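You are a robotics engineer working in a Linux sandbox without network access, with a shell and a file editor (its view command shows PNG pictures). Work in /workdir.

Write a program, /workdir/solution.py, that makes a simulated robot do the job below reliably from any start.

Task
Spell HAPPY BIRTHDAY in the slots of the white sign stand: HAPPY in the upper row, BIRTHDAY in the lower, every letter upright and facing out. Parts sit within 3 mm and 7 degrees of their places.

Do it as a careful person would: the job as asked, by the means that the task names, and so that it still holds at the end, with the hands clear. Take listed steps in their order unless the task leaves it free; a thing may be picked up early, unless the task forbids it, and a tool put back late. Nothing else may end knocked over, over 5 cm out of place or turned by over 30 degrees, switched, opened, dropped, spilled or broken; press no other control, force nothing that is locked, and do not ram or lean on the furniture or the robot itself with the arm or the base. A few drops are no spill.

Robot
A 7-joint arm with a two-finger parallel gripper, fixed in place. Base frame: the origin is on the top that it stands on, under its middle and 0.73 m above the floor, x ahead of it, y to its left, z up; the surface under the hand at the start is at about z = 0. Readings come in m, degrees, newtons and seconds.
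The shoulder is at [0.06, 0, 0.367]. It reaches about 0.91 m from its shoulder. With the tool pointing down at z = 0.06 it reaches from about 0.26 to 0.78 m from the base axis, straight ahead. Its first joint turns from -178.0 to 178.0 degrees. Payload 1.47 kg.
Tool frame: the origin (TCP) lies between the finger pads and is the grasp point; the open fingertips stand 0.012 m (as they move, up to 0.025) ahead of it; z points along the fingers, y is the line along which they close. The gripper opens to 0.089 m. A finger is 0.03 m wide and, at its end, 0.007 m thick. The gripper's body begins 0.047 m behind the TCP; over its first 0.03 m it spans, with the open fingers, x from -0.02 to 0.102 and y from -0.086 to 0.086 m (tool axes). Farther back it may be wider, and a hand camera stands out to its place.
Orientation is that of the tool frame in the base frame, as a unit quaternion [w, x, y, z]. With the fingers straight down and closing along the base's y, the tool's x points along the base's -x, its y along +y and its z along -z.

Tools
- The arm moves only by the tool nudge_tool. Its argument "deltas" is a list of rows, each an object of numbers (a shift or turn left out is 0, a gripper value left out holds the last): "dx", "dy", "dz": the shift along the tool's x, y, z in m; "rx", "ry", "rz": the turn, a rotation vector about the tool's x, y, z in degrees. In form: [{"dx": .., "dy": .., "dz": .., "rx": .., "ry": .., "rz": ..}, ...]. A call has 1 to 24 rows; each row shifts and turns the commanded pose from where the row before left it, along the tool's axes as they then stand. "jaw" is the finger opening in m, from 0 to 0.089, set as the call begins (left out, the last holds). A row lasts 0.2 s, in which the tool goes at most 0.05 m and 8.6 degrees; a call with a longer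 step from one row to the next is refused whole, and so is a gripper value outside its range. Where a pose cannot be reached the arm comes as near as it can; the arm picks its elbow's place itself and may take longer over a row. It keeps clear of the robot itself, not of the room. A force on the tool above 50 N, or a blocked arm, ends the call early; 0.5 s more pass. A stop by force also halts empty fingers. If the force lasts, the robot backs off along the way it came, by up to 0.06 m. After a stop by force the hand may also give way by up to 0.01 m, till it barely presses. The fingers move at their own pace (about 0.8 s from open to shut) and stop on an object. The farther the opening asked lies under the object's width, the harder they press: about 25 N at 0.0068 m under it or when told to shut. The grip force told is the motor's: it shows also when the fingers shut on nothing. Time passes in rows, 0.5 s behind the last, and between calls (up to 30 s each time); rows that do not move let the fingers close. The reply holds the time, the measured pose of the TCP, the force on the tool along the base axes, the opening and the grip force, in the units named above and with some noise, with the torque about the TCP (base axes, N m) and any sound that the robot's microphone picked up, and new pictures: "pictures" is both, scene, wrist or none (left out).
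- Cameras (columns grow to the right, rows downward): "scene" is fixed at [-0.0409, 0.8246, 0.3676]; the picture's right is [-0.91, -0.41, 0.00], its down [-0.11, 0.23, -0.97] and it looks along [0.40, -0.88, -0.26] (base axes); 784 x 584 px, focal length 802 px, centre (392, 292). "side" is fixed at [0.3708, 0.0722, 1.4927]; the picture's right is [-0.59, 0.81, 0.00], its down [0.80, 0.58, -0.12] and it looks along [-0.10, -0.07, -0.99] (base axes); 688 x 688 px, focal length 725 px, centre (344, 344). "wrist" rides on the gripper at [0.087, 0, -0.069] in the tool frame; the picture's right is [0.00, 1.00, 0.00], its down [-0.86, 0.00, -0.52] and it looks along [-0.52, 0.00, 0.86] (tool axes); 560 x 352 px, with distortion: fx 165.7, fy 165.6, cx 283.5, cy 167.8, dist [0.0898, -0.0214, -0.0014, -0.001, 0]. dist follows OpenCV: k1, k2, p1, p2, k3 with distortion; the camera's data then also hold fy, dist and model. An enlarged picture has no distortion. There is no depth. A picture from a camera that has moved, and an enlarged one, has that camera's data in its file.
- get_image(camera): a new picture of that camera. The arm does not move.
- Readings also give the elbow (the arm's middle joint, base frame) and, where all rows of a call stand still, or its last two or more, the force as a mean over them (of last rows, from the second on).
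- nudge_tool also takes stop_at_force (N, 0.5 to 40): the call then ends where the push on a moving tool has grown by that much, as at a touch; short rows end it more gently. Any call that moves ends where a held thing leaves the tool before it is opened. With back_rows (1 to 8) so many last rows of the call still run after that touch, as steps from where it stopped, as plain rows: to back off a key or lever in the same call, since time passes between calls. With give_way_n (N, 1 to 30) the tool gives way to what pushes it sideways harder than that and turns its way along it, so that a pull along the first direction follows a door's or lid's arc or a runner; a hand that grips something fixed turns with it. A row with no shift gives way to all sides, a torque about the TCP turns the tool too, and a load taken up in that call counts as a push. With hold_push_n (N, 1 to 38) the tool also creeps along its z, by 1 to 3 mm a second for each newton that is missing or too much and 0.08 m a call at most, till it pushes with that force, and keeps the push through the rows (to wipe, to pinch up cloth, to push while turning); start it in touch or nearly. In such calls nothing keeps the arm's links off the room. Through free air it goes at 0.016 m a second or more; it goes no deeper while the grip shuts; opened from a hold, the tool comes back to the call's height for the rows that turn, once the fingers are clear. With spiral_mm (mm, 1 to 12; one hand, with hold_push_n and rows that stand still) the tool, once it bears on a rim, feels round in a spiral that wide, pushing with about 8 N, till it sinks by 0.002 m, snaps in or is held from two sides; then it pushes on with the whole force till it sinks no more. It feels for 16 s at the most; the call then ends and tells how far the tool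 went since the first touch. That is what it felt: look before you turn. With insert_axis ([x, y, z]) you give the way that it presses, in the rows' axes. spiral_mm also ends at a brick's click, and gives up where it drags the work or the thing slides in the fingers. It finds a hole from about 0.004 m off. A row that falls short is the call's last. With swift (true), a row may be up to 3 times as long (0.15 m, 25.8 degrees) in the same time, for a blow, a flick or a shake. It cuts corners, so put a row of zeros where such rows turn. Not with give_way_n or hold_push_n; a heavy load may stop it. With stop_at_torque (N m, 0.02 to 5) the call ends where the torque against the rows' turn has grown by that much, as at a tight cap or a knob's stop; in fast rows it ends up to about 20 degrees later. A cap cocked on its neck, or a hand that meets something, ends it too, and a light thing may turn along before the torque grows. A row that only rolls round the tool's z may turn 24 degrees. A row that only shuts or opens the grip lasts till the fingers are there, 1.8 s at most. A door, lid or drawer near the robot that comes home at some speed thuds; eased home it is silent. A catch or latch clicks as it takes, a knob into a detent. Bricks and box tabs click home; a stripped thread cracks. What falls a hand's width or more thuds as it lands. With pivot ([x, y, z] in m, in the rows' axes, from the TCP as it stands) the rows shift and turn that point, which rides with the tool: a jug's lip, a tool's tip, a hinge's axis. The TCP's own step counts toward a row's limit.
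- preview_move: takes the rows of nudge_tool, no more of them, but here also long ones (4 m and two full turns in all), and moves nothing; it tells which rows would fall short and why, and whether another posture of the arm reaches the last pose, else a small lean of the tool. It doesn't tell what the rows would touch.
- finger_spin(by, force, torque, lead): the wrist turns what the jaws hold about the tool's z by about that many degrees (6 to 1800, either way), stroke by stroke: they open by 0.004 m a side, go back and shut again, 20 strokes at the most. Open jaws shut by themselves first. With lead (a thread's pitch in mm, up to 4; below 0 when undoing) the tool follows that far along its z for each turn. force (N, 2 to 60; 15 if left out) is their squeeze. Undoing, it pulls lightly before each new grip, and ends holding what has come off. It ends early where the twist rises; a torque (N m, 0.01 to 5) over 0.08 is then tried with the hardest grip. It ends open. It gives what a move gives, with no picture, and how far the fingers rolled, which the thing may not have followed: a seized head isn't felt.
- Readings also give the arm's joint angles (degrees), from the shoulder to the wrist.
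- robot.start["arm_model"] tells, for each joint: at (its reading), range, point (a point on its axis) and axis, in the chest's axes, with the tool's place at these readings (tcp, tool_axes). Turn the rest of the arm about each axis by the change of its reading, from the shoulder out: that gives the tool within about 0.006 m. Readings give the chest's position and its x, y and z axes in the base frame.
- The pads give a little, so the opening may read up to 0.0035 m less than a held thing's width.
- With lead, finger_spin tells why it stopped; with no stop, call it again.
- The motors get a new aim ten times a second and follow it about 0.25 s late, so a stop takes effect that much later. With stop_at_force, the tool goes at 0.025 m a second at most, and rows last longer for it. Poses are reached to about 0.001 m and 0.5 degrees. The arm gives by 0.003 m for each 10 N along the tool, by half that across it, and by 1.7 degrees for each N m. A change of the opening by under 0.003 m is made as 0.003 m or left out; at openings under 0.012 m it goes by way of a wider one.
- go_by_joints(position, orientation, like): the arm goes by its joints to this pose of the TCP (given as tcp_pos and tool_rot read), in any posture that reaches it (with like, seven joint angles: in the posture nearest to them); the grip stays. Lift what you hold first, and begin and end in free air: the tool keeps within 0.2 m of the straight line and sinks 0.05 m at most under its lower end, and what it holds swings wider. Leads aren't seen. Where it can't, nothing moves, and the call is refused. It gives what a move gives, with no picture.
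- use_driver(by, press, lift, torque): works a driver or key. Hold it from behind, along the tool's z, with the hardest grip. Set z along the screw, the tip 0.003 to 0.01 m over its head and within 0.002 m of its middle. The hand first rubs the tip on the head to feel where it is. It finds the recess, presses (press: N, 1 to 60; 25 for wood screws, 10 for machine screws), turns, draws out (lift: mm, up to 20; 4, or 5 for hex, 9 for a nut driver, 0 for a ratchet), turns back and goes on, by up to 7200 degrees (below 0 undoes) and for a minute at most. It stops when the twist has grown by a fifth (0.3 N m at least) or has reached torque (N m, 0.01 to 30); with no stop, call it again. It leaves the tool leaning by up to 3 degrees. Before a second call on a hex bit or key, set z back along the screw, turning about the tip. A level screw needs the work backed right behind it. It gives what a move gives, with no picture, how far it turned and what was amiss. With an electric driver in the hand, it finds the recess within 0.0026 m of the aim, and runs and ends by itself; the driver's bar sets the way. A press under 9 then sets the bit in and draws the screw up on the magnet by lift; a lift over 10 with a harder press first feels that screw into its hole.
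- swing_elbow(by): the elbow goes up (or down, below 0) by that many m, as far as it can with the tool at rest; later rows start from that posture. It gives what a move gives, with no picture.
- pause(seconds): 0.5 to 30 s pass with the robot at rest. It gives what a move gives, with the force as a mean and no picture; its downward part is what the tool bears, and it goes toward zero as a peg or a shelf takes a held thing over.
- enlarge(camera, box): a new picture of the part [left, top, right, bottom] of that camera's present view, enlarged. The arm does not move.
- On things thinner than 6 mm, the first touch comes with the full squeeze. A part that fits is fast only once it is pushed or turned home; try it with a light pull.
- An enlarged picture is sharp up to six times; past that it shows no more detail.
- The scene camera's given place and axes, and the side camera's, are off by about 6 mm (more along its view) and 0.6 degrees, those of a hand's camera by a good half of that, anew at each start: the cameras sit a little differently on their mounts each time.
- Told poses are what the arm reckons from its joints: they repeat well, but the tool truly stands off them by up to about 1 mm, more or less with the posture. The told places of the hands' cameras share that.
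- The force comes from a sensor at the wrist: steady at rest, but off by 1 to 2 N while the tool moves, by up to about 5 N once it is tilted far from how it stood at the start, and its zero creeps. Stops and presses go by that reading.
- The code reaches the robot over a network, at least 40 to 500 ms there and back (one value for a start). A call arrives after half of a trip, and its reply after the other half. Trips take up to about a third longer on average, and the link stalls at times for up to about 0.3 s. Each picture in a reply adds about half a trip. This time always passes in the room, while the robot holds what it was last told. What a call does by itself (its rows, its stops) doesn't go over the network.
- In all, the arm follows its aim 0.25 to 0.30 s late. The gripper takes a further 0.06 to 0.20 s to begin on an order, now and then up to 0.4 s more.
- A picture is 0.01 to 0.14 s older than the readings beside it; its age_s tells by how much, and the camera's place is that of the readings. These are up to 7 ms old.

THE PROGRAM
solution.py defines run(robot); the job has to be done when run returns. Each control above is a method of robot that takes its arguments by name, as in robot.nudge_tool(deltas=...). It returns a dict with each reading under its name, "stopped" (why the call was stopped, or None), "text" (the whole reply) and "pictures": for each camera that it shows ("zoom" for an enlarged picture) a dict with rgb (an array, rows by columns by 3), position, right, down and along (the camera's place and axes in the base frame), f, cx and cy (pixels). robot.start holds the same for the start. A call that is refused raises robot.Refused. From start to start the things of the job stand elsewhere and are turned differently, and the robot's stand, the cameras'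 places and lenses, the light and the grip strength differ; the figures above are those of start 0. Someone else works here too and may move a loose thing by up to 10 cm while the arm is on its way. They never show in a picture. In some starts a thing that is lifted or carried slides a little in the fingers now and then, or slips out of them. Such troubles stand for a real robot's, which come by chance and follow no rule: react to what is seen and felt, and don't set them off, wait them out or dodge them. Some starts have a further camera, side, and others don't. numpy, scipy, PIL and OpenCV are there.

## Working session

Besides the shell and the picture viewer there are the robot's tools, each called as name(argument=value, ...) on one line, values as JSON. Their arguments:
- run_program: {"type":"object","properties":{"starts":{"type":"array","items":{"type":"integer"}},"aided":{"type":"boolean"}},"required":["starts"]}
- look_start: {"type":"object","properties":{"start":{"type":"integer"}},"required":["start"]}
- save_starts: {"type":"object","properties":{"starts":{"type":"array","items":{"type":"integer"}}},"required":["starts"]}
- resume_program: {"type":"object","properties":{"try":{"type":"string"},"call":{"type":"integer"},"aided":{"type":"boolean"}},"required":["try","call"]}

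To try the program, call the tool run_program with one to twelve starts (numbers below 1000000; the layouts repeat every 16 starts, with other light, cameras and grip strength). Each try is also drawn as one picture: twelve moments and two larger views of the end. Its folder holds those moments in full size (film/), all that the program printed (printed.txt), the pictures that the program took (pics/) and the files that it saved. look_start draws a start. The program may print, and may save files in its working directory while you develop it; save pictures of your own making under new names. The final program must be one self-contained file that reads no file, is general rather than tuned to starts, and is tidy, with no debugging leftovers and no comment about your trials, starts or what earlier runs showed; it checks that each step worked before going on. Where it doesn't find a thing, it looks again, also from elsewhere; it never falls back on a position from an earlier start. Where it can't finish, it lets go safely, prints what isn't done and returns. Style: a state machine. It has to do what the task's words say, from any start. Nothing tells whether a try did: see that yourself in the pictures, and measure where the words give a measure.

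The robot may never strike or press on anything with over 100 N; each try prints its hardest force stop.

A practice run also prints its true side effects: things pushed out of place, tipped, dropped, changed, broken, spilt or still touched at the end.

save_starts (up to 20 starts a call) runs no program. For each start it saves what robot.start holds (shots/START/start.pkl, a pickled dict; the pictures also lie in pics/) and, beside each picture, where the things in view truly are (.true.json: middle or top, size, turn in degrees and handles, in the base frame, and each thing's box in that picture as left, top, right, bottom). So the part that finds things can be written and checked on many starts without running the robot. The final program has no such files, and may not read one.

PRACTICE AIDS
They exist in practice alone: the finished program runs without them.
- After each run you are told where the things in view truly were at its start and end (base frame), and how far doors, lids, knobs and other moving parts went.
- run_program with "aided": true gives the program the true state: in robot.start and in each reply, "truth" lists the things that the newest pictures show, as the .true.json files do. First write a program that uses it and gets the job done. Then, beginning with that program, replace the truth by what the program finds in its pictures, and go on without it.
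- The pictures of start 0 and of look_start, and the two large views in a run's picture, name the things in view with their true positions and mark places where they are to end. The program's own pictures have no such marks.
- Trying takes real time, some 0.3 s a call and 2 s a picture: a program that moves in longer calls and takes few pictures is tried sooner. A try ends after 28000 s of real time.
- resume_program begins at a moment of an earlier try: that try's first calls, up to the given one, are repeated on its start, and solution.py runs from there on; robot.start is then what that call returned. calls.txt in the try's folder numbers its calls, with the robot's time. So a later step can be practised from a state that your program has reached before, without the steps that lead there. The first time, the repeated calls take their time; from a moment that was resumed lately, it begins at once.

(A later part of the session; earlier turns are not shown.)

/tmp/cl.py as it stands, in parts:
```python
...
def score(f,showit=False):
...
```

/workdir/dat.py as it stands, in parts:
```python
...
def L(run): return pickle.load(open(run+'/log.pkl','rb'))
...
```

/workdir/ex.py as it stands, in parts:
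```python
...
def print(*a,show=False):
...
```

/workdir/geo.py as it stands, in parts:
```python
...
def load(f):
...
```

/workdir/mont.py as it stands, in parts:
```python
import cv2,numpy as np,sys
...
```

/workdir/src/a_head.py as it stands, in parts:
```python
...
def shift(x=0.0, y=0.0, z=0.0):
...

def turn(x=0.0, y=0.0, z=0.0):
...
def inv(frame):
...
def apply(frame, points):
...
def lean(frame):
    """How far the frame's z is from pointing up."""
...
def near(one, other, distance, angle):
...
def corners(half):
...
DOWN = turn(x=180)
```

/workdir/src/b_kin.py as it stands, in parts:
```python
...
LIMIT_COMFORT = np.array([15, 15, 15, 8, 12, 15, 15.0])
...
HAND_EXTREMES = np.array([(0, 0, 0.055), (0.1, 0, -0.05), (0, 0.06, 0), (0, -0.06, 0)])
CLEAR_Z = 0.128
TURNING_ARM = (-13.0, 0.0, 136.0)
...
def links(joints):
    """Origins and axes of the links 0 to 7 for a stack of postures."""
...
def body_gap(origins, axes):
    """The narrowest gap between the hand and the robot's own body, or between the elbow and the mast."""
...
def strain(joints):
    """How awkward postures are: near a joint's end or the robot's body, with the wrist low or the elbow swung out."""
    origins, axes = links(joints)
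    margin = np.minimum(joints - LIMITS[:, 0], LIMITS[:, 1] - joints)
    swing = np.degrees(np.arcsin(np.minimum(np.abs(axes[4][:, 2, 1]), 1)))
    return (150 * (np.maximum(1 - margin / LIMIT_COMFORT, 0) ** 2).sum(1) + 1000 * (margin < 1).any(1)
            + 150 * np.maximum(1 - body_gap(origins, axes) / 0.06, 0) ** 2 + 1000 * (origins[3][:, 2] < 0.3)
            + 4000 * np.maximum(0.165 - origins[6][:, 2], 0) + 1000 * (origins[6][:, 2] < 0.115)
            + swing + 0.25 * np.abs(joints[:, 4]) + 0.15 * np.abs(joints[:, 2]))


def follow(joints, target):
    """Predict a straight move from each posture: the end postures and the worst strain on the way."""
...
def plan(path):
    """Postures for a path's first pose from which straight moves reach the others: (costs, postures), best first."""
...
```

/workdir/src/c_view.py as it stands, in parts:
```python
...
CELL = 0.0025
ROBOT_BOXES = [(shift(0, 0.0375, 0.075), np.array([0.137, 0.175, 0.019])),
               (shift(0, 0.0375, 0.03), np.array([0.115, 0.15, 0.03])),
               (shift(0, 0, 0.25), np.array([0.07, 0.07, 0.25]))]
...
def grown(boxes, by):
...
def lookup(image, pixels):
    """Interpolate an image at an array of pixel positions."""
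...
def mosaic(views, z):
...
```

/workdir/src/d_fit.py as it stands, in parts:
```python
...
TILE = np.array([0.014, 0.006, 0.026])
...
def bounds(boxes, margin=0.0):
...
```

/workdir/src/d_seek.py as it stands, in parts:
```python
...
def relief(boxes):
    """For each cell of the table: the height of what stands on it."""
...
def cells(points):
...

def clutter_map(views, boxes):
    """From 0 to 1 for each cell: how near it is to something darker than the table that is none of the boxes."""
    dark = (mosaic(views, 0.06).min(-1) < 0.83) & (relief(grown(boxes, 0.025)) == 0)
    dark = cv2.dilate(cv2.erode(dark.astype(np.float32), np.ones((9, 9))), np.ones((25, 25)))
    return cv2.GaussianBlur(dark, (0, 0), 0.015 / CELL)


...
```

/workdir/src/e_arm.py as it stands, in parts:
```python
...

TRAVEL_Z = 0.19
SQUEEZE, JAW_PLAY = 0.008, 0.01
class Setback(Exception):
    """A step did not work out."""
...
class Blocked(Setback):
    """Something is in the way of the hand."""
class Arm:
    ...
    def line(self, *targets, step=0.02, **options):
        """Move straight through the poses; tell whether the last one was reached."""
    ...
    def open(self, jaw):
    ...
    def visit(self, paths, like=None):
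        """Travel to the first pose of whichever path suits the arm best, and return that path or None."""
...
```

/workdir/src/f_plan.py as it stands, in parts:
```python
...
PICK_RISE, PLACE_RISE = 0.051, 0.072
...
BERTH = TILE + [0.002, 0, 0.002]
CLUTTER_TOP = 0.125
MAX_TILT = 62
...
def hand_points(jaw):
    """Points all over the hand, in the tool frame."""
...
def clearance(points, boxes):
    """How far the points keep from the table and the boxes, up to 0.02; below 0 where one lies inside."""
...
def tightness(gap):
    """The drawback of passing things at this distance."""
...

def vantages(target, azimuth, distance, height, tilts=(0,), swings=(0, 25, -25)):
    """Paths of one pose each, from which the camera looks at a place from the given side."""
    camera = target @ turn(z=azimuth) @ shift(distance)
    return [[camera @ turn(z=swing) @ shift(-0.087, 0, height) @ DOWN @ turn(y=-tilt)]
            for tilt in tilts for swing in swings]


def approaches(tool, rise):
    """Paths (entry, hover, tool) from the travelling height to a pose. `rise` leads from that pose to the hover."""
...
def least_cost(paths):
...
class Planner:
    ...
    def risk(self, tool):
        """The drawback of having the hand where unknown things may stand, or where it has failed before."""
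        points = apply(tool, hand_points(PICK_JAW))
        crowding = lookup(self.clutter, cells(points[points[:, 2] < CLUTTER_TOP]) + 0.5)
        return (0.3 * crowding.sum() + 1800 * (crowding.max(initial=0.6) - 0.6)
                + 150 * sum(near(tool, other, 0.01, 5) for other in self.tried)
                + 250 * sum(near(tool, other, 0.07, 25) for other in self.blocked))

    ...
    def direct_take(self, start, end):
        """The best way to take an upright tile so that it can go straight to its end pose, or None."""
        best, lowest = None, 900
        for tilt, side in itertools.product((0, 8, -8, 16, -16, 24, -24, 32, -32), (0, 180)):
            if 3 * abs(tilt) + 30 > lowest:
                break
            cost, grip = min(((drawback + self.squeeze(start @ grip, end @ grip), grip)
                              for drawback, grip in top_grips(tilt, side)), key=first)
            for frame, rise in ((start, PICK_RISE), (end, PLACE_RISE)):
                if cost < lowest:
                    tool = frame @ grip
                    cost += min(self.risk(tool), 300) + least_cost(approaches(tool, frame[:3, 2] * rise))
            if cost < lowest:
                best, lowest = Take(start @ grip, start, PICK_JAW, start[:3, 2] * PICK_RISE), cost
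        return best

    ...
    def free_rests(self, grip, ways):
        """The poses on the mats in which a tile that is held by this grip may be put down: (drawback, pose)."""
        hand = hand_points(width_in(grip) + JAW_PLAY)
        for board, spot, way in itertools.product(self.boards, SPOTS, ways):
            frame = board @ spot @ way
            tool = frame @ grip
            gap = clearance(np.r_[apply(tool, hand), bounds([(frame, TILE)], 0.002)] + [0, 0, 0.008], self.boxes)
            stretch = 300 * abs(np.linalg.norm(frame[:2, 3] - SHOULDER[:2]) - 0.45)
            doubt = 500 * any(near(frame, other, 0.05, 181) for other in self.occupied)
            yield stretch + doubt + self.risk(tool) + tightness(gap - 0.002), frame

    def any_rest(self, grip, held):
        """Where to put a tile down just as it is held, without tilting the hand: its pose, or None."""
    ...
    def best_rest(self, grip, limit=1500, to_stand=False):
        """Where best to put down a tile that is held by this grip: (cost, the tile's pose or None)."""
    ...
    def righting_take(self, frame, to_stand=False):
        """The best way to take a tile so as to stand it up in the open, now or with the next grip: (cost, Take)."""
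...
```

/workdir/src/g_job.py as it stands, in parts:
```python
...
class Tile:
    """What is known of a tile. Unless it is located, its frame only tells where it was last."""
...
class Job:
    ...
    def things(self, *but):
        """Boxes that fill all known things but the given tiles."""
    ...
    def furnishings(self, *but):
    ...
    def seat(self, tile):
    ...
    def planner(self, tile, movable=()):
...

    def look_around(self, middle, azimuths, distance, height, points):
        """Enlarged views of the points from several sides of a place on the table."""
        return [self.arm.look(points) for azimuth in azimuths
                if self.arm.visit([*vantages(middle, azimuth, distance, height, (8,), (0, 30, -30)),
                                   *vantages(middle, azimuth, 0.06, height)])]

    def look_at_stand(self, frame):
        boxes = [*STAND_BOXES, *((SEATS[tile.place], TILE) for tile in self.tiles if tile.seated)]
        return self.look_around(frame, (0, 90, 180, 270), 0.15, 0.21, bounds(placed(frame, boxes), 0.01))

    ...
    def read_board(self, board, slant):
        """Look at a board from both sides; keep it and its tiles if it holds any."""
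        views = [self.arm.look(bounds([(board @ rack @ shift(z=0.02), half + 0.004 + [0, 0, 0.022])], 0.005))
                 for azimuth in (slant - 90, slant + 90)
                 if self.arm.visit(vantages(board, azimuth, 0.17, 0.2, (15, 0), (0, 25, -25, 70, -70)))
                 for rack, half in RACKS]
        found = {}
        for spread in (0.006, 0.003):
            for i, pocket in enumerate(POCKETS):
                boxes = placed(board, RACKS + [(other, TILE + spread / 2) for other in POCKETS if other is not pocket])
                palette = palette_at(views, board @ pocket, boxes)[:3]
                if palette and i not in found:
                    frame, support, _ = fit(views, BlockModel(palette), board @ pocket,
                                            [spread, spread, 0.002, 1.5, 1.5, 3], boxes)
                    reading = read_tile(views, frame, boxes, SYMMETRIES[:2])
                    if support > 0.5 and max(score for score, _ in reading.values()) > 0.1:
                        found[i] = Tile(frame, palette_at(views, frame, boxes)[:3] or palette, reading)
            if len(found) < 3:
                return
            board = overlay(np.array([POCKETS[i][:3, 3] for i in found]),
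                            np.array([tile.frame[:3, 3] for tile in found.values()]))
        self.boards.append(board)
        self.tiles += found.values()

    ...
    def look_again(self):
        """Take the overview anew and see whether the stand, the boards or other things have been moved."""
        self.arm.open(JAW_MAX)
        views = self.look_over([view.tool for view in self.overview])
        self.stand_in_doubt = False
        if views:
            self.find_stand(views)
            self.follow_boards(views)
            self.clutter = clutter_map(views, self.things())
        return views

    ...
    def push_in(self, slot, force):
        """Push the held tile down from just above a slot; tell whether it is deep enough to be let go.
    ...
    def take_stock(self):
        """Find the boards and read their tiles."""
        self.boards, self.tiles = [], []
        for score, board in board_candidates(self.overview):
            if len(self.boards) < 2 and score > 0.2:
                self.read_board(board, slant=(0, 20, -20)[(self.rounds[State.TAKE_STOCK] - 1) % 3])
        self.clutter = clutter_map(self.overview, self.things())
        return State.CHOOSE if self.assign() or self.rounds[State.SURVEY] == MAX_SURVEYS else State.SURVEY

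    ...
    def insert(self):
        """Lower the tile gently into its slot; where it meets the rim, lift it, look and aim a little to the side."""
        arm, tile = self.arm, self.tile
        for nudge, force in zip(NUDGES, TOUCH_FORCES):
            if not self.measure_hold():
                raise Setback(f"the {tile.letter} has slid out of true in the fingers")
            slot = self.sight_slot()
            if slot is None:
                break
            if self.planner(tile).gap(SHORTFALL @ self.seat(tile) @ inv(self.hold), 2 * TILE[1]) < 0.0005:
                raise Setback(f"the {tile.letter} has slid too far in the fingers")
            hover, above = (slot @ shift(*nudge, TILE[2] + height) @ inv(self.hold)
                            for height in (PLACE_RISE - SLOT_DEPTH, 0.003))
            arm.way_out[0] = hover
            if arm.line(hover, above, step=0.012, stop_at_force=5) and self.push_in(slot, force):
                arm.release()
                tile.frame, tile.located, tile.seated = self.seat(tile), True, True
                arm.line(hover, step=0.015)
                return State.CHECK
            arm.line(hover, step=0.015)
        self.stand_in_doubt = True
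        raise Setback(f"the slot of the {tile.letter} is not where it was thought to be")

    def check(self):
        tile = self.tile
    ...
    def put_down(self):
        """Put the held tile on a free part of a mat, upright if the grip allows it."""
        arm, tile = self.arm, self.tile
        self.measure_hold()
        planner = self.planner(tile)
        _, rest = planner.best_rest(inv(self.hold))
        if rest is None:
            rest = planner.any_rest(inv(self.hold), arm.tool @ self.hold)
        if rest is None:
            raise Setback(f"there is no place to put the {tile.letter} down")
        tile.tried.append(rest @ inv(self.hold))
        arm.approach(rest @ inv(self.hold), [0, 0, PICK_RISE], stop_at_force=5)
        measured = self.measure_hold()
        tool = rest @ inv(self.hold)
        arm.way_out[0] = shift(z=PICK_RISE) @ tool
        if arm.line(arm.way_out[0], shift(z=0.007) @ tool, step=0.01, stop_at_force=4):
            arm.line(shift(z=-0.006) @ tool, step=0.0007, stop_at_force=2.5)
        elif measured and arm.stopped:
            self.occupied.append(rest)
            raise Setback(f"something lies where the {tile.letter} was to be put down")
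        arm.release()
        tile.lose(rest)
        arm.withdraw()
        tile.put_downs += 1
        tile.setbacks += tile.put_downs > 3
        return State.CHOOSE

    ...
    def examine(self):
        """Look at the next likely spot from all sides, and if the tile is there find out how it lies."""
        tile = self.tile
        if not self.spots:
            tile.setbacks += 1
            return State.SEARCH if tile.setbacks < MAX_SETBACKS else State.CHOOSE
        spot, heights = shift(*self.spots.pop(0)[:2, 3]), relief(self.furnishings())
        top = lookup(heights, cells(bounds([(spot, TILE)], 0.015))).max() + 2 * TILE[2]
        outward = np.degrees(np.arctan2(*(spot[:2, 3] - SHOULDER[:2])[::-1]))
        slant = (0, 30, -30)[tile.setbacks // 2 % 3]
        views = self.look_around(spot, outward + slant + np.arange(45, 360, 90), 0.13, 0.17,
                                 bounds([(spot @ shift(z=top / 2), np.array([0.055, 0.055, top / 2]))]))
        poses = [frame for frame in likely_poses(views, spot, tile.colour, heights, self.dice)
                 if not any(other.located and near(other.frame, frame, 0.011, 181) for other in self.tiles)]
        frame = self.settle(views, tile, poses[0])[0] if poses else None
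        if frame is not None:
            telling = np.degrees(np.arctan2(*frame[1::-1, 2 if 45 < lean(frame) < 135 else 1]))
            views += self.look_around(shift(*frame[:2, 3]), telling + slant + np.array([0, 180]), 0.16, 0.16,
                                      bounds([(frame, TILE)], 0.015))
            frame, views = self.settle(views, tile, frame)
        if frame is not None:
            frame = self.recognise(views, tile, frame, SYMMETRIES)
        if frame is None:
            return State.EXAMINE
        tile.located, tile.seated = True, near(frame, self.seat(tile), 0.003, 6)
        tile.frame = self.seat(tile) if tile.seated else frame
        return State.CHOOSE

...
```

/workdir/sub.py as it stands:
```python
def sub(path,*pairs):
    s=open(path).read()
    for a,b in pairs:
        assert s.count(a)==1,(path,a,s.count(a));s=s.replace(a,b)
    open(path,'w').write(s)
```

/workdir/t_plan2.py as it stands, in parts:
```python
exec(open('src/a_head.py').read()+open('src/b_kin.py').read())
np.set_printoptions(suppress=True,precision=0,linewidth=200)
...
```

```bash
cd /workdir && cp -r src /tmp/src_030 && python3 - <<'E'
from sub import sub
sub('src/d_seek.py',('''def clutter_map(views, boxes):
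    """From 0 to 1 for each cell: how near it is to something darker than the table that is none of the boxes."""
    dark = (mosaic(views, 0.06).min(-1) < 0.83) & (relief(grown(boxes, 0.025)) == 0)
    dark = cv2.dilate(cv2.erode(dark.astype(np.float32), np.ones((9, 9))), np.ones((25, 25)))
    return cv2.GaussianBlur(dark, (0, 0), 0.015 / CELL)
''','''def clutter_map(views, boxes, least_area):
    """From 0 to 1 for each cell: how near it is to something darker than the table that is none of the boxes."""
    dark = (mosaic(views, 0.06).min(-1) < 0.84) & (relief(grown(boxes, 0.025) + grown(ROBOT_BOXES, 0.065)) == 0)
    dark = cv2.morphologyEx(dark.astype(np.uint8), cv2.MORPH_OPEN, np.ones((5, 5)))
    _, patches, measures, _ = cv2.connectedComponentsWithStats(dark)
    dark[measures[patches, cv2.CC_STAT_AREA] * CELL ** 2 < least_area] = 0
    dark = cv2.dilate(dark.astype(np.float32), cv2.getStructuringElement(cv2.MORPH_ELLIPSE, (33, 33)))
    return cv2.GaussianBlur(dark, (0, 0), 0.015 / CELL)
'''))
sub('src/g_job.py',
('self.clutter = clutter_map(views, self.things())','self.clutter = np.maximum(self.clutter, clutter_map(views, self.things(), least_area=0.003))'),
('self.clutter = clutter_map(self.overview, self.things())','self.clutter = clutter_map(self.overview, self.things(), least_area=0.001)'),
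('np.arange(45, 360, 90), 0.13, 0.17,','np.arange(45, 360, 90), 0.145,'),
('telling + slant + np.array([0, 180]), 0.16, 0.16,','telling + slant + np.array([0, 180]), 0.18,'),
('''    def look_around(self, middle, azimuths, distance, height, points):''','''    def look_around(self, middle, azimuths, distance, points):'''),
('''                if self.arm.visit([*vantages(middle, azimuth, distance, height, (8,), (0, 30, -30)),
                                   *vantages(middle, azimuth, 0.06, height)])]''','''                if self.arm.visit([*vantages(middle, azimuth, distance, (8,), (0, 30, -30)),
                                   *vantages(middle, azimuth, 0.06)])]'''),
('(0, 90, 180, 270), 0.15, 0.21, bounds','(0, 90, 180, 270), 0.15, bounds'),
('vantages(board, azimuth, 0.17, 0.2, (15, 0)','vantages(board, azimuth, 0.17, (15, 0)'),
)
sub('src/f_plan.py',
('def vantages(target, azimuth, distance, height, tilts','def vantages(target, azimuth, distance, tilts'),
('shift(-0.087, 0, height)','shift(-0.087, 0, LOOK_Z)'),
('CLUTTER_TOP = 0.125','CLUTTER_TOP, LOOK_Z = 0.165, 0.205'),
('return (0.3 * crowding.sum()','return (0.2 * crowding.sum()'))
sub('src/e_arm.py',('TRAVEL_Z = 0.19','TRAVEL_Z = 0.2'))
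sub('src/b_kin.py',('CLEAR_Z = 0.128','CLEAR_Z = 0.138'),
('''    return (150 * (np.maximum(1 - margin / LIMIT_COMFORT, 0) ** 2).sum(1) + 1000 * (margin < 1).any(1)
            + 150 * np.maximum(1 - body_gap(origins, axes) / 0.06, 0) ** 2 + 1000 * (origins[3][:, 2] < 0.3)
''','''    gap = body_gap(origins, axes)
    return (150 * (np.maximum(1 - margin / LIMIT_COMFORT, 0) ** 2).sum(1) + 1000 * (margin < 1).any(1)
            + 150 * np.maximum(1 - gap / 0.06, 0) ** 2 + 1000 * (origins[3][:, 2] < 0.3)
'''))
E
cat t_plan2.py; grep -n "short" runs/03*/log.txt runs/02[3-8]*/log.txt | cut -c1-330 | head -30
```

```text
exec(open('src/a_head.py').read()+open('src/b_kin.py').read())
np.set_printoptions(suppress=True,precision=0,linewidth=200)
for az in [-0.5,0.9]:
 for r in [0.143,0.17,0.20,0.215,0.23]:
  for out in [0,0.05,0.1]:
    T=shift(0.06+r*np.cos(az),r*np.sin(az),0.056)@turn(z=-94)@DOWN
    A=shift(out*np.cos(az),out*np.sin(az))@at_height(T,0.18)
    c,Q=plan([A,at_height(T,0.13),T])
    if len(c):
        M,_=follow(Q[:1],at_height(T,0.13));E,_=follow(M,T);print(az,r,out,int(c[0]),Q[0],M[0],E[0])
    else: print(az,r,out,None)
runs/030_start68/log.txt:27:    short 63 [ -5.1   0.4 -29.5   0.1   0.1  -0. ] [ 24.   0.  -6. 169. 146. -18. 144.] time_s: 166.1 tcp_pos: [0.1957, -0.0406, 0.1066] tool_rot: [0.062, 0.723, 0.685, -0.064] ft_force: [0.1, -0.1, 0.2] torque: [0.03, 0.02, -0.01] grip_width: 0.012 grip_force: 18.3 joint angles: [24.4, 0.2, -6.0, 168
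runs/030_start68/log.txt:30:    short 67 [ -6.1  -0.4 -32.6   0.1  -0.2  -0.2] [ 24.  -1.  -4. 169. 146. -19. 145.] time_s: 171.2 tcp_pos: [0.1948, -0.0413, 0.1103] tool_rot: [0.066, 0.723, 0.685, -0.067] ft_force: [-0.1, 0.0, 0.0] torque: [0.01, -0.01, -0.01] grip_width: 0.012 grip_force: 17.8 joint angles: [23.5, -0.8, -4.4, 1
runs/030_start68/log.txt:33:    short 71 [ -5.9   0.  -31.9  -0.1   0.4   0.3] [ 23.  -1.  -4. 169. 148. -18. 143.] time_s: 176.3 tcp_pos: [0.1953, -0.0392, 0.11] tool_rot: [0.064, 0.725, 0.683, -0.064] ft_force: [0.1, -0.2, -0.1] torque: [0.04, 0.01, 0.0] grip_width: 0.012 grip_force: 18.3 joint angles: [22.9, -0.8, -4.3, 168.8
runs/030_start68/log.txt:40:    short 81 [ -5.8   0.8 -33.4   0.    0.1  -0. ] [ 45.  -1. -26. 169. 146. -19. 146.] time_s: 192.8 tcp_pos: [0.1953, -0.0393, 0.1114] tool_rot: [0.066, 0.723, 0.684, -0.067] ft_force: [0.1, 0.1, -0.2] torque: [-0.01, 0.01, 0.01] grip_width: 0.012 grip_force: 18.2 joint angles: [45.2, -1.1, -25.5, 1
runs/030_start68/log.txt:43:    short 85 [ -6.5  -0.6 -35.2   0.1  -0.2  -0. ] [ 44.  -2. -25. 169. 146. -20. 146.] time_s: 197.9 tcp_pos: [0.1937, -0.0398, 0.1135] tool_rot: [0.066, 0.723, 0.684, -0.068] ft_force: [-0.1, -0.2, 0.1] torque: [0.03, -0.02, 0.0] grip_width: 0.012 grip_force: 18.5 joint angles: [44.4, -2.1, -24.7, 1
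runs/030_start68/log.txt:46:    short 89 [ -5.6   0.7 -28.1  -0.3  -0.1   0.2] [ 44.   0. -24. 170. 144. -17. 149.] time_s: 203.2 tcp_pos: [0.1962, -0.0413, 0.1062] tool_rot: [0.068, 0.724, 0.683, -0.065] ft_force: [0.2, -0.3, -0.2] torque: [0.03, 0.03, -0.01] grip_width: 0.012 grip_force: 18.6 joint angles: [43.8, 0.1, -23.6, 1
runs/030_start68/log.txt:49:    short 93 [ -6.6  -0.5 -35.4   0.3   0.2  -0.1] [ 43.  -2. -24. 169. 148. -20. 143.] time_s: 208.2 tcp_pos: [0.1946, -0.038, 0.1134] tool_rot: [0.063, 0.723, 0.684, -0.067] ft_force: [0.2, -0.1, 0.1] torque: [0.02, 0.03, -0.01] grip_width: 0.012 grip_force: 18.4 joint angles: [42.9, -1.6, -24.1, 16
runs/030_start68/log.txt:56:    short 103 [ -6.2   0.7 -32.   -0.2  -0.1   0.2] [ 40.  -1. -20. 169. 146. -19. 146.] time_s: 223.9 tcp_pos: [0.1954, -0.0395, 0.11] tool_rot: [0.067, 0.724, 0.683, -0.068] ft_force: [0.0, -0.3, 0.2] torque: [0.05, -0.01, 0.0] grip_width: 0.012 grip_force: 18.6 joint angles: [39.5, -0.6, -19.6, 168
runs/030_start68/log.txt:59:    short 107 [ -6.2   0.1 -32.    0.1  -0.1  -0.1] [ 39.  -0. -20. 169. 147. -19. 145.] time_s: 229.1 tcp_pos: [0.1943, -0.0408, 0.11] tool_rot: [0.065, 0.723, 0.684, -0.07] ft_force: [0.0, 0.0, -0.3] torque: [-0.01, 0.01, -0.01] grip_width: 0.012 grip_force: 18.4 joint angles: [38.8, -0.4, -19.5, 16
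runs/030_start68/log.txt:62:    short 111 [ -4.4   0.2 -22.8   0.1  -0.   -0.2] [ 39.   3. -18. 168. 145. -16. 148.] time_s: 234.6 tcp_pos: [0.1973, -0.0393, 0.1006] tool_rot: [0.065, 0.723, 0.685, -0.069] ft_force: [0.0, -0.1, -0.3] torque: [0.01, 0.01, 0.0] grip_width: 0.012 grip_force: 18.3 joint angles: [39.1, 2.9, -18.5, 16
runs/030_start68/log.txt:65:    short 115 [ -5.8   0.1 -29.1  -0.3   0.1   0.3] [ 37.  -0. -17. 170. 144. -18. 148.] time_s: 239.9 tcp_pos: [0.1954, -0.0425, 0.107] tool_rot: [0.068, 0.725, 0.682, -0.065] ft_force: [0.2, -0.3, -0.1] torque: [0.04, 0.02, 0.0] grip_width: 0.012 grip_force: 18.8 joint angles: [36.8, -0.2, -17.1, 16
runs/030_start68/log.txt:68:    short 119 [ -6.2  -0.4 -34.    0.1   0.3  -0.2] [ 37.  -1. -17. 168. 148. -19. 143.] time_s: 245.0 tcp_pos: [0.1951, -0.0373, 0.1121] tool_rot: [0.063, 0.722, 0.686, -0.066] ft_force: [0.1, -0.2, -0.3] torque: [0.04, 0.02, 0.0] grip_width: 0.012 grip_force: 18.6 joint angles: [36.6, -1.2, -17.4, 1
runs/030_start68/log.txt:74:    short 128 [ -6.9   0.8 -34.    0.2   0.   -0.4] [ 40.  -1. -20. 169. 147. -20. 144.] time_s: 259.2 tcp_pos: [0.1946, -0.0398, 0.1123] tool_rot: [0.065, 0.721, 0.686, -0.071] ft_force: [0.1, 0.2, 0.0] torque: [-0.01, 0.02, -0.02] grip_width: 0.012 grip_force: 18.4 joint angles: [39.8, -0.9, -20.4, 
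runs/030_start71/log.txt:118:    short 225 [-8.5 27.   5.1  4.3  0.1 -2.2] [  4. -78. -51. 181. -57.  75. -50.] time_s: 508.6 tcp_pos: [0.2225, -0.1059, 0.1909] tool_rot: [0.06, 0.879, 0.472, 0.001] ft_force: [-0.4, -0.3, 0.3] torque: [0.04, -0.05, 0.02] grip_width: 0.02 grip_force: 0.0 joint angles: [4.2, -78.2, -50.7, 181.3, -
runs/024_start36/log.txt:12:    short 42 [ 0.2 -2.3  0.3 -0.2 -0.2  0.1] [ 27. -13.   4. 136.  14.   0. 157.] time_s: 77.3 tcp_pos: [0.5538, 0.2717, 0.4717] tool_rot: [0.471, -0.298, 0.826, 0.085] ft_force: [0.2, -0.3, 0.8] torque: [-0.05, 0.1, 0.04] grip_width: 0.0888 grip_force: 0.0 joint angles: [26.7, -12.8, 4.0, 135.6, 14.1
runs/025_start24/log.txt:236:    short 592 [ 3.6  1.8 -1.1 -0.3 -0.3 -0.6] [  20.   57.   -1.   86.   57.   78. -145.] time_s: 1038.7 tcp_pos: [0.4913, 0.3504, 0.0819] tool_rot: [-0.448, 0.367, 0.786, 0.217] ft_force: [-2.5, -1.6, 7.8] torque: [0.14, -0.47, -0.18] grip_width: 0.0381 grip_force: 0.2 joint angles: [20.1, 56.6, -0.
runs/025_start24/log.txt:239:    short 593 [-3.7 -0.7  1.   0.3  0.2  0.6] [  19.   44.   -0.   91.   55.   83. -137.] time_s: 1040.6 tcp_pos: [0.4906, 0.3474, 0.1863] tool_rot: [-0.456, 0.372, 0.781, 0.21] ft_force: [-1.4, -0.8, 0.1] torque: [0.05, -0.12, -0.2] grip_width: 0.0381 grip_force: 0.0 joint angles: [18.7, 43.6, -0.1,
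runs/025_start24/log.txt:387:    short 786 [ 6.5 -2.9 -0.2 -0.2 -0.  -0.7] [ 32.  -2.   2. 144.   1.  37. -76.] time_s: 1258.9 tcp_pos: [0.3854, 0.2191, 0.1914] tool_rot: [-0.004, 0.584, 0.812, 0.006] ft_force: [0.3, 0.1, -0.4] mean force: [0.32, 0.06, -0.45] torque: [-0.01, 0.02, 0.02] grip_width: 0.0889 grip_force: 0.1 joint a
runs/025_start27/log.txt:229:    short 472 [ -2.    0.1 -35.2  -0.1  -0.   -0.1] [ 64.  82.   0.  24.   3.  67. 152.] time_s: 793.0 tcp_pos: [0.3765, 0.6811, 0.0948] tool_rot: [-0.044, 0.711, -0.7, -0.044] ft_force: [0.1, 0.0, 0.1] torque: [0.0, 0.01, 0.0] grip_width: 0.034 grip_force: 0.0 joint angles: [64.1, 82.3, 0.5, 24.3, 2
runs/025_start28/log.txt:210:    short 470 [-0.6  2.1  0.   0.  -0.   0. ] [ 35. -16.   0. 146.   0.  29.  -1.] time_s: 829.8 tcp_pos: [0.4176, 0.255, 0.2997] tool_rot: [-0.055, 0.935, 0.305, 0.173] ft_force: [0.7, 1.7, -0.5] torque: [-0.25, 0.07, -0.03] grip_width: 0.012 grip_force: 19.4 joint angles: [35.2, -16.4, 0.3, 146.3, 
runs/026_start12/log.txt:13:    short 39 [ 1.2 -1.6 -0.7  0.1 -0.1  0.1] [ 21. -13.   2. 136.   8.  -0. 163.] time_s: 65.7 tcp_pos: [0.5834, 0.205, 0.4712] tool_rot: [0.475, -0.238, 0.845, 0.054] ft_force: [0.8, 0.1, -0.2] torque: [-0.03, 0.08, 0.05] grip_width: 0.0888 grip_force: 0.0 joint angles: [20.7, -13.1, 1.8, 136.2, 8.4,
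runs/026_start3/log.txt:538:    short 1523 [-1.9 -0.5  0.6 -0.3  0.2 -0.1] [-52. -12.   4. 150.   8.  48.  36.] time_s: 3251.3 tcp_pos: [0.2905, -0.2335, 0.2097] tool_rot: [-0.046, 0.706, -0.705, -0.05] ft_force: [-0.8, 0.2, 0.1] torque: [-0.02, -0.13, -0.02] grip_width: 0.0888 grip_force: 0.1 joint angles: [-52.4, -12.0, 4.4, 1
runs/026_start40/log.txt:239:    short 581 [-1.7 -1.1 -0.1 -0.2  0.2 -0.1] [ 63.  81.  -0.  29.  -1.  72. -29.] time_s: 1195.2 tcp_pos: [0.395, 0.6316, 0.0728] tool_rot: [0.017, 0.696, 0.718, -0.011] ft_force: [-0.2, -0.7, 0.3] torque: [0.07, -0.03, 0.02] grip_width: 0.034 grip_force: 0.1 joint angles: [62.6, 80.7, -0.2, 28.8, -
runs/026_start41/log.txt:12:    short 36 [ 1.7 -1.7 -0.1  0.2 -0.1 -0.1] [-48.  38.  -3.  84. -10.  68. -46.] time_s: 70.1 tcp_pos: [0.4047, -0.4758, 0.1996] tool_rot: [-0.002, 0.991, 0.001, -0.131] ft_force: [-0.2, -0.2, -0.3] torque: [0.03, -0.02, -0.01] grip_width: 0.0887 grip_force: 0.0 joint angles: [-48.0, 37.8, -2.6, 84.0
runs/026_start41/log.txt:112:    short 236 [-0.6  1.9 -0.2 -0.1 -0.   0. ] [ 32.  -9.  12. 152.   4.  37. -47.] time_s: 483.2 tcp_pos: [0.3122, 0.2423, 0.1902] tool_rot: [-0.005, 0.724, 0.69, -0.001] ft_force: [0.1, -0.1, -0.6] torque: [0.01, 0.01, 0.0] grip_width: 0.022 grip_force: 0.0 joint angles: [32.2, -9.0, 11.7, 152.0, 3.
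runs/026_start41/log.txt:326:    short 819 [0.3 2.1 0.1 0.3 0.2 0.1] [ 36. -16.  -0. 146.   1.  29.  -1.] time_s: 1725.2 tcp_pos: [0.4178, 0.2581, 0.2995] tool_rot: [-0.059, 0.935, 0.304, 0.173] ft_force: [0.8, -0.7, -0.1] torque: [0.1, 0.1, 0.05] grip_width: 0.0887 grip_force: 0.1 joint angles: [35.8, -16.1, -0.1, 146.1, 0.7, 2
runs/026_start41/log.txt:358:    short 887 [-1.6  1.6 -0.3  0.  -0.2  0.2] [ 19.   6.  13. 136.  -1.  39. -51.] time_s: 1867.9 tcp_pos: [0.4231, 0.2341, 0.1903] tool_rot: [-0.003, 0.737, 0.676, 0.001] ft_force: [0.0, -0.6, 0.0] torque: [0.09, 0.01, -0.01] grip_width: 0.022 grip_force: 0.1 joint angles: [19.4, 5.5, 13.3, 135.6, -
runs/026_start41/log.txt:366:    short 895 [ 5.9 -5.   0.4 -0.1 -0.  -0.9] [-37.   3.  16. 140.  -1.  38. -43.] time_s: 1885.5 tcp_pos: [0.4456, -0.1439, 0.1874] tool_rot: [-0.003, 0.98, 0.2, -0.003] ft_force: [0.2, -0.6, -0.2] mean force: [0.32, -0.56, -0.29] torque: [0.09, 0.04, -0.01] grip_width: 0.0887 grip_force: 0.0 joint 
runs/026_start41/log.txt:414:    short 1151 [ 2.  -0.8 -0.1 -0.1 -0.1 -0.5] [-28.  10.  -2. 125.  -6.  52. -36.] time_s: 2408.1 tcp_pos: [0.4391, -0.2415, 0.2098] tool_rot: [0.006, 0.994, 0.083, -0.07] ft_force: [0.4, -0.3, -0.5] torque: [0.05, 0.08, -0.02] grip_width: 0.0887 grip_force: 0.1 joint angles: [-28.4, 9.8, -2.0, 124.
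runs/026_start41/log.txt:430:    short 1220 [ 0.4  1.8 -0.7  0.2 -0.   0. ] [ 36. -16.   0. 146.   1.  30.  -1.] time_s: 2550.4 tcp_pos: [0.4175, 0.2582, 0.3003] tool_rot: [-0.058, 0.935, 0.304, 0.171] ft_force: [0.0, -0.6, 0.4] torque: [0.06, -0.01, 0.0] grip_width: 0.0887 grip_force: 0.0 joint angles: [35.8, -16.1, 0.0, 145.8,
```

```bash
cd /workdir && python3 - <<'E'
from sub import sub
sub('src/b_kin.py',('''            + 150 * np.maximum(1 - gap / 0.06, 0) ** 2 + 1000 * (origins[3][:, 2] < 0.3)
            + 4000 * np.maximum(0.165 - origins[6][:, 2], 0) + 1000 * (origins[6][:, 2] < 0.115)
            + swing +''','''            + 150 * np.maximum(1 - gap / 0.06, 0) ** 2 + 10000 * np.maximum(0.045 - gap, 0)
            + 4000 * np.maximum(0.165 - origins[6][:, 2], 0) + 1000 * (origins[6][:, 2] < 0.115)
            + 1000 * (origins[3][:, 2] < 0.3) + swing +'''))
E
cat > /tmp/planall.py <<'E'
from dat import *
import sys
from multiprocessing import Pool
cv2.setNumThreads(1)
D=pickle.load(open('/tmp/mos.pkl','rb'))
by={}
for d in D: by[int(d['run'].split('start')[1])%16]=d
def one(lay):
    d=by[lay];log=L(d['run']);r=[r for r in log if r['tag']=='pick'][0];del log
    globals()['mosaic']=lambda v,z:d['m'][0.06].astype(np.float32)
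    j=Job.__new__(Job);j.stand,j.boards,j.blocked,j.occupied=r['stand'],r['boards'],[],[];j.tiles=[]
    for t in r['tiles']:
        T=Tile(t['last'],[np.ones(3)],None);T.place=t['place'];j.tiles.append(T)
    j.clutter=clutter_map(None,j.things(),0.001);out=[]
    for t in sorted([t for t in j.tiles if t.place is not None],key=Tile.rank):
        P=j.planner(t);take=P.direct_take(t.frame,j.seat(t))
        if take is None: out.append('NONE');continue
        grip=inv(t.frame)@take.tool;end=j.seat(t)@grip;res=[]
        for tool,rise in ((take.tool,take.rise),(end,np.array([0,0,PLACE_RISE]))):
            best=min(((c[0]+4*k,q[0],p) for k,p in enumerate(approaches(tool,rise)) for c,q in [plan(p)] if len(c)),key=first)
            q=best[1][None]
            for p in best[2][1:]: q,_=follow(q,p)
            res.append((best[0],body_gap(*links(q))[0],q[0,4],P.risk(tool)))
        tilt=lean(grip@DOWN)
        s='%d'%t.place
        if tilt>1: s+=' t%d'%tilt
        for k,(c,g,q5,risk) in zip('pe',res):
            if c>100 or g<.05 or risk>30: s+=' %s[c%d g%d j%d r%d]'%(k,c,g*1000,q5,risk)
        if ' ' in s: out.append(s)
        t.frame,t.seated=j.seat(t),True
    return lay,out
with Pool(2) as p:
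    for lay,out in p.imap(one,sorted(by)): print(lay,' | '.join(out),flush=True)
E
time python3 - < /tmp/planall.py
```

```text
multiprocessing.pool.RemoteTraceback: 
"""
Traceback (most recent call last):
  File "<stdin>", line 14, in one
  File "src/d_seek.py", line 26, in clutter_map
    dark = (mosaic(views, 0.06).min(-1) < 0.84) & (relief(grown(boxes, 0.025) + grown(ROBOT_BOXES, 0.065)) == 0)
            ~~~~~~^^^^^^^^^^^^^
  File "src/c_view.py", line 119, in mosaic
    pictures, weights = top_views(views, z)
                        ~~~~~~~~~^^^^^^^^^^
  File "src/c_view.py", line 107, in top_views
    for view in views:
                ^^^^^
TypeError: 'NoneType' object is not iterable
"""

The above exception was the direct cause of the following exception:

Traceback (most recent call last):
  File "<stdin>", line 33, in <module>
TypeError: 'NoneType' object is not iterable

real	0m1.049s
user	0m0.870s
sys	0m0.272s
```

```bash
cd /workdir && sed -i "s/globals()\['mosaic'\]=/import dat;dat.mosaic=/" /tmp/planall.py && time python3 - < /tmp/planall.py
```

```text
0 6 t15 | 7 e[c4 g120 j0 r745]
1 11 t8
2 0 e[c142 g51 j-75 r0] | 2 t8 | 8 t15
3 0 t7
4 0 t8 e[c68 g47 j-163 r0] | 1 t8 | 3 t15 | 4 t7 | 8 t7
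5 11 t15
6 
7 0 t8
8 3 t8 | 5 t7 | 6 t8 | 11 t15
9 
10 0 t23 | 5 t8
11 3 p[c9 g49 j0 r0] | 7 t7 | 10 t31 e[c9 g67 j-17 r85] | 11 t8 e[c9 g73 j-10 r771] | 12 e[c7 g72 j0 r779]
12 0 t7
13 0 t8 | 1 t8 | 8 t8
14 0 t7
15 
real	3m22.673s
user	6m11.600s
sys	0m0.527s
```

```bash
cd /workdir && python3 - <<'E'
from sub import sub
sub('src/d_seek.py',('''    dark = (mosaic(views, 0.06).min(-1) < 0.84) & (relief(grown(boxes, 0.025) + grown(ROBOT_BOXES, 0.065)) == 0)
''','''    with_shadows = [(frame, half + min(0.018 + (frame[2, 3] + half[2]) / 2, 0.065)) for frame, half in boxes]
    dark = (mosaic(views, 0.06).min(-1) < 0.84) & (relief(with_shadows) == 0)
'''))
sub('src/f_plan.py',('''                    tool = frame @ grip
                    cost += min(self.risk(tool), 300) + least_cost(approaches(tool, frame[:3, 2] * rise))
''','''                    risk = self.risk(frame @ grip)
                    cost += min(risk, 270 + 0.1 * risk) + least_cost(approaches(frame @ grip, frame[:3, 2] * rise))
'''))
E
cat /tmp/cl.py - <<'E' | python3 -
import dat
def f(d,a=0.001):
    dat.mosaic=lambda v,z:d['m'][0.06].astype(np.float32)
    return clutter_map(None,d['boxes'],a)
score(f,True)
D2=pickle.load(open('/tmp/mos2.pkl','rb'))
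print([float(lookup(f(d,0.003),cells(d['tile'][None,:3,3]))[0].round(1)) for d in D2])
E
```

```text
bag [0.71 0.73 0.74 0.77 0.95 0.97] fp [0.   1.25 1.4  1.5  1.52]
[0.0, 0.10000000149011612, 1.0, 1.0, 1.0, 0.0, 0.0, 0.0, 0.0, 0.0, 0.0, 0.0, 0.0, 0.0, 0.0, 0.0, 0.0, 0.0, 0.0, 0.0, 0.0, 0.0, 0.0, 0.0, 0.0, 0.0, 0.0, 0.0]
```

```bash
cd /workdir && python3 - <<'E'
from sub import sub
sub('src/g_job.py',
('''            if slot is None:
                break
            if self.planner''','''            if slot is None:
                self.stand_in_doubt = True
                raise Setback(f"the slot of the {tile.letter} is not where it was thought to be")
            if self.planner'''),
('''            if arm.line(hover, above, step=0.012, stop_at_force=5) and self.push_in(slot, force):
''','''            lowered = arm.line(hover, above, step=0.012, stop_at_force=5)
            if not arm.stopped and not near(arm.tool, above, 0.008, 4):
                raise Blocked(f"the arm cannot lower the {tile.letter} to its slot")
            if lowered and self.push_in(slot, force):
'''),
('''        self.stand_in_doubt = True
        raise Setback(f"the slot of the {tile.letter} is not where it was thought to be")

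    def check''','''        self.stand_in_doubt = True
        raise Blocked(f"the {tile.letter} does not go into its slot")

    def check'''),
('''        arm.way_out[0] = shift(z=PICK_RISE) @ tool
        if arm.line(arm.way_out[0], shift(z=0.007) @ tool, step=0.01, stop_at_force=4):
''','''        arm.way_out[0], above = shift(z=PICK_RISE) @ tool, shift(z=0.007) @ tool
        if any(arm.line(*way, step=0.01, stop_at_force=4) for way in ([arm.way_out[0], above], [above])):
'''))
E
cat > /tmp/rnd.py <<'E'
from dat import *
import sys,dat,time
from multiprocessing import Pool
cv2.setNumThreads(1)
D=pickle.load(open('/tmp/mos.pkl','rb'))
by={}
for d in D: by[int(d['run'].split('start')[1])%16]=d
def one(lay):
    d=by[lay];log=L(d['run']);r=[r for r in log if r['tag']=='pick'][0];del log
    dat.mosaic=lambda v,z:d['m'][0.06].astype(np.float32)
    j=Job.__new__(Job);j.stand,j.boards,j.blocked,j.occupied=r['stand'],r['boards'],[],[];j.tiles=[]
    for t in r['tiles']:
        T=Tile(t['last'],[np.ones(3)],None);T.place=t['place'];j.tiles.append(T)
    j.clutter=clutter_map(None,j.things(),0.001);out=[];rng=np.random.default_rng(lay)
    true=[]
    for t in d['bag']:
        P=np.array(t['corners']);lo,hi=P.min(0),P.max(0);lo[2]=0;hi[2]=.135;true.append((shift(*(lo+hi)/2),(hi-lo)/2))
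    for t in d['jar']: true.append((shift(*t['centre']),np.array([.033,.033,.045])))
    gap=lambda tool,jaw:round(1000*clearance(apply(tool,hand_points(jaw))+[0,0,.0],[*true]) if True else 0)
    def gap(tool,jaw):
        P=apply(tool,hand_points(jaw));return round(1000*min([(np.abs(P-f[:3,3])-h).max(1).min() for f,h in true]+[.2]))
    order=sorted([t for t in j.tiles if t.place is not None],key=Tile.rank)
    for k,t in enumerate(order):
        if k in (0,4,9):
            h=relief(j.furnishings(t))
            for _ in range(200):
                u=rng.uniform();p=t.frame[:3,3]*u+j.seat(t)[:3,3]*(1-u)+rng.normal(0,.06,3)
                F=shift(p[0],p[1],0)@turn(z=rng.uniform(0,360))@turn(x=rng.choice([90,-90]))
                hs=lookup(h,cells(bounds([(F,TILE)],.006)))
                F[2,3]=hs.max()+.006
                if np.ptp(hs)<.001 and hs.max()<.012 and p[0]>.19 and clearance(bounds([(F,TILE)],-.004)+[0,0,.002],j.things(t)+true)>0: break
            t.frame=F;s='%d at %d,%d:'%(t.place,*(F[:2,3]*1000));t0=time.time()
            for n in range(4):
                P=j.planner(t);take=P.direct_take(t.frame,j.seat(t)) if lean(t.frame)<30 else None
                if take is not None: s+=' direct(t%d g%d)'%(lean(take.tool@DOWN),gap(take.tool,take.jaw));break
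                c,take=P.righting_take(t.frame)
                if take is None: s+=' NONE';break
                grip=inv(take.gripped)@take.tool;c2,rest=P.best_rest(grip)
                s+=' take(c%d t%d g%d) rest(%d,%d l%d t%d g%d)'%(c,lean(take.tool@DOWN),gap(take.tool,take.jaw),*(rest[:2,3]*1000),lean(rest),lean(rest@grip@DOWN),gap(rest@grip,.04))
                t.frame=rest
            out.append(s+' %ds'%(time.time()-t0))
        t.frame,t.seated=j.seat(t),True
    return lay,out
with Pool(2) as p:
    for lay,out in p.imap(one,[0,3,9,10,12,13,7,14]): print(lay,'\n   '.join(out),flush=True)
E
time python3 - < /tmp/rnd.py
```

```text
0 0 at 414,-210: take(c490 t0 g113) rest(461,-323 l89 t0 g184) take(c292 t29 g122) rest(442,240 l0 t59 g46) direct(t15 g54) 16s
   4 at 422,162: take(c579 t15 g71) rest(340,-317 l89 t14 g200) take(c340 t44 g130) rest(442,240 l0 t45 g64) direct(t0 g17) 25s
   9 at 207,-239: take(c325 t30 g200) rest(333,-457 l0 t59 g200) direct(t0 g200) 6s
3 0 at 213,-279: take(c538 t0 g200) rest(442,-411 l89 t0 g200) take(c328 t59 g50) rest(442,211 l0 t30 g96) direct(t8 g39) 23s
   4 at 390,-230: take(c571 t15 g71) rest(442,-411 l89 t15 g200) take(c328 t59 g50) rest(442,211 l0 t30 g96) direct(t8 g42) 21s
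   9 at 408,-231: take(c486 t0 g70) rest(442,211 l89 t0 g43) take(c262 t44 g69) rest(442,211 l0 t45 g87) direct(t0 g42) 9s
9 0 at 266,-167: take(c521 t0 g176) rest(319,-409 l89 t0 g200) take(c320 t44 g157) rest(485,212 l0 t45 g84) direct(t8 g28) 11s
   4 at 404,-140: take(c523 t0 g62) rest(441,-409 l89 t0 g172) take(c319 t44 g77) rest(485,212 l0 t45 g84) direct(t8 g28) 12s
   9 at 362,-123: take(c201 t29 g136) rest(485,212 l0 t59 g83) direct(t8 g28) 9s
10 0 at 191,-426: take(c209 t44 g200) rest(477,71 l0 t45 g88) direct(t0 g43) 5s
   4 at 290,-207: take(c494 t0 g170) rest(477,71 l89 t0 g38) take(c308 t44 g96) rest(495,-67 l0 t45 g30) direct(t0 g-27) 11s
   9 at 264,-188: take(c501 t0 g200) rest(477,71 l89 t0 g24) take(c308 t44 g96) rest(495,-67 l0 t45 g30) direct(t0 g-27) 12s
12 0 at 380,-148: take(c506 t0 g46) rest(418,160 l89 t0 g31) take(c261 t44 g69) rest(418,160 l0 t45 g82) direct(t0 g31) 16s
   4 at 393,-132: take(c569 t0 g37) rest(400,-467 l89 t0 g200) take(c328 t44 g78) rest(418,160 l0 t45 g83) direct(t0 g31) 15s
   9 at 381,-151: take(c1050 t29 g-12) rest(400,-467 l0 t59 g44) direct(t0 g200) 6s
13 0 at 397,-594: take(c526 t15 g200) rest(415,275 l89 t15 g46) take(c257 t30 g99) rest(415,275 l0 t59 g98) direct(t8 g44) 11s
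   4 at 401,-21: take(c540 t0 g37) rest(415,275 l89 t0 g62) take(c257 t30 g99) rest(415,275 l0 t59 g98) direct(t0 g39) 10s
   9 at 350,-169: take(c155 t29 g38) rest(415,275 l0 t59 g97) direct(t0 g39) 6s
7 0 at 435,-579: take(c545 t0 g200) rest(441,-471 l89 t0 g200) take(c330 t59 g57) rest(469,160 l0 t30 g66) direct(t31 g52) 19s
   4 at 363,-270: take(c170 t29 g90) rest(469,160 l0 t59 g68) direct(t0 g40) 6s
   9 at 370,-149: take(c148 t29 g42) rest(469,160 l0 t59 g68) direct(t0 g40) 5s
14 0 at 194,-563: take(c204 t29 g200) rest(453,150 l0 t59 g59) direct(t8 g42) 5s
   4 at 277,-338: take(c561 t0 g188) rest(493,-500 l89 t0 g200) take(c327 t59 g46) rest(453,150 l0 t30 g85) direct(t23 g35) 16s
   9 at 252,-131: take(c536 t0 g191) rest(331,148 l89 t0 g135) take(c207 t44 g125) rest(453,150 l0 t45 g72) direct(t8 g40) 20s
real	2m44.269s
user	4m49.760s
sys	0m0.408s
```

```bash
cd /workdir && python3 - <<'E'
from sub import sub
sub('src/f_plan.py',
('''            doubt = 500 * any(near(frame, other, 0.05, 181) for other in self.occupied)
            yield stretch + doubt + self.risk(tool) + tightness(gap - 0.002), frame
''','''            doubt = 500 * any(near(frame, other, 0.05, 181) for other in self.occupied)
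            crowding = 150 * lookup(self.clutter, cells(apply(board @ spot, corners([0.05, 0.07, 0])))).max()
            yield stretch + doubt + crowding + self.risk(tool) + tightness(gap - 0.002), frame
'''))
E
sed -i 's/\[0,3,9,10,12,13,7,14\]/[0,9,10,12,13,1,8,11]/' /tmp/rnd.py; time python3 - < /tmp/rnd.py
```

```text
0 0 at 414,-210: take(c533 t0 g113) rest(461,-323 l89 t0 g184) take(c343 t29 g122) rest(458,-393 l0 t59 g200) direct(t0 g200) 17s
   4 at 422,162: take(c559 t15 g71) rest(461,-323 l89 t14 g200) take(c305 t29 g122) rest(320,310 l0 t59 g185) direct(t0 g135) 26s
   9 at 207,-239: take(c325 t30 g200) rest(333,-457 l0 t59 g200) direct(t0 g200) 6s
9 0 at 266,-167: take(c536 t0 g176) rest(319,-409 l89 t0 g200) take(c335 t44 g157) rest(363,217 l0 t45 g116) direct(t0 g102) 11s
   4 at 404,-140: take(c538 t0 g62) rest(441,-409 l89 t0 g172) take(c334 t44 g77) rest(363,217 l0 t45 g116) direct(t0 g70) 10s
   9 at 362,-123: take(c224 t29 g136) rest(363,217 l0 t59 g131) direct(t0 g100) 8s
10 0 at 191,-426: take(c234 t44 g200) rest(477,71 l0 t45 g88) direct(t0 g43) 5s
   4 at 290,-207: take(c541 t0 g170) rest(477,71 l89 t0 g38) take(c330 t44 g96) rest(477,71 l0 t45 g68) direct(t0 g24) 10s
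   9 at 264,-188: take(c513 t0 g200) rest(374,-82 l89 t0 g91) take(c207 t29 g88) rest(477,71 l0 t59 g73) direct(t0 g46) 12s
12 0 at 380,-148: take(c565 t0 g46) rest(400,-467 l89 t0 g200) take(c345 t59 g43) rest(278,-466 l0 t30 g200) direct(t0 g200) 20s
   4 at 393,-132: take(c586 t0 g37) rest(400,-467 l89 t0 g200) take(c345 t59 g43) rest(278,-466 l0 t30 g200) direct(t0 g185) 16s
   9 at 381,-151: take(c1050 t29 g-12) rest(400,-467 l0 t59 g44) direct(t0 g200) 5s
13 0 at 397,-594: take(c548 t15 g200) rest(392,-359 l89 t15 g200) take(c315 t29 g115) rest(392,-429 l0 t59 g88) direct(t8 g200) 20s
   4 at 401,-21: take(c566 t0 g37) rest(392,-359 l89 t0 g156) take(c315 t29 g115) rest(392,-429 l0 t59 g88) direct(t8 g200) 17s
   9 at 350,-169: take(c198 t29 g38) rest(270,-499 l0 t59 g200) direct(t0 g200) 5s
1 0 at 340,-101: take(c480 t0 g200) rest(311,-379 l89 t0 g200) take(c164 t29 g200) rest(311,-379 l0 t59 g67) direct(t0 g200) 16s
   4 at 577,-108: take(c1069 t30 g-32) rest(311,-379 l0 t59 g67) direct(t0 g200) 5s
   9 at 361,-63: take(c480 t0 g186) rest(344,-318 l89 t0 g200) take(c176 t29 g200) rest(344,-318 l0 t59 g200) direct(t0 g200) 13s
8 0 at 336,223: take(c161 t29 g74) rest(470,-111 l0 t59 g200) direct(t0 g200) 5s
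   4 at 408,361: take(c486 t0 g60) rest(470,-111 l89 t0 g200) take(c165 t29 g200) rest(470,-111 l0 t59 g200) direct(t0 g200) 10s
   9 at 319,237: take(c506 t0 g142) rest(470,-111 l89 t0 g200) take(c170 t29 g200) rest(470,-111 l0 t59 g200) direct(t0 g200) 8s
11 0 at 334,195: take(c476 t0 g101) rest(483,-104 l89 t0 g200) take(c185 t44 g200) rest(483,-104 l0 t45 g200) direct(t0 g200) 15s
   4 at 346,267: take(c205 t44 g98) rest(483,-104 l0 t45 g200) direct(t0 g200) 6s
   9 at 358,260: take(c170 t29 g113) rest(484,-34 l0 t59 g200) direct(t0 g200) 6s
real	2m37.021s
user	4m30.172s
sys	0m0.537s
```

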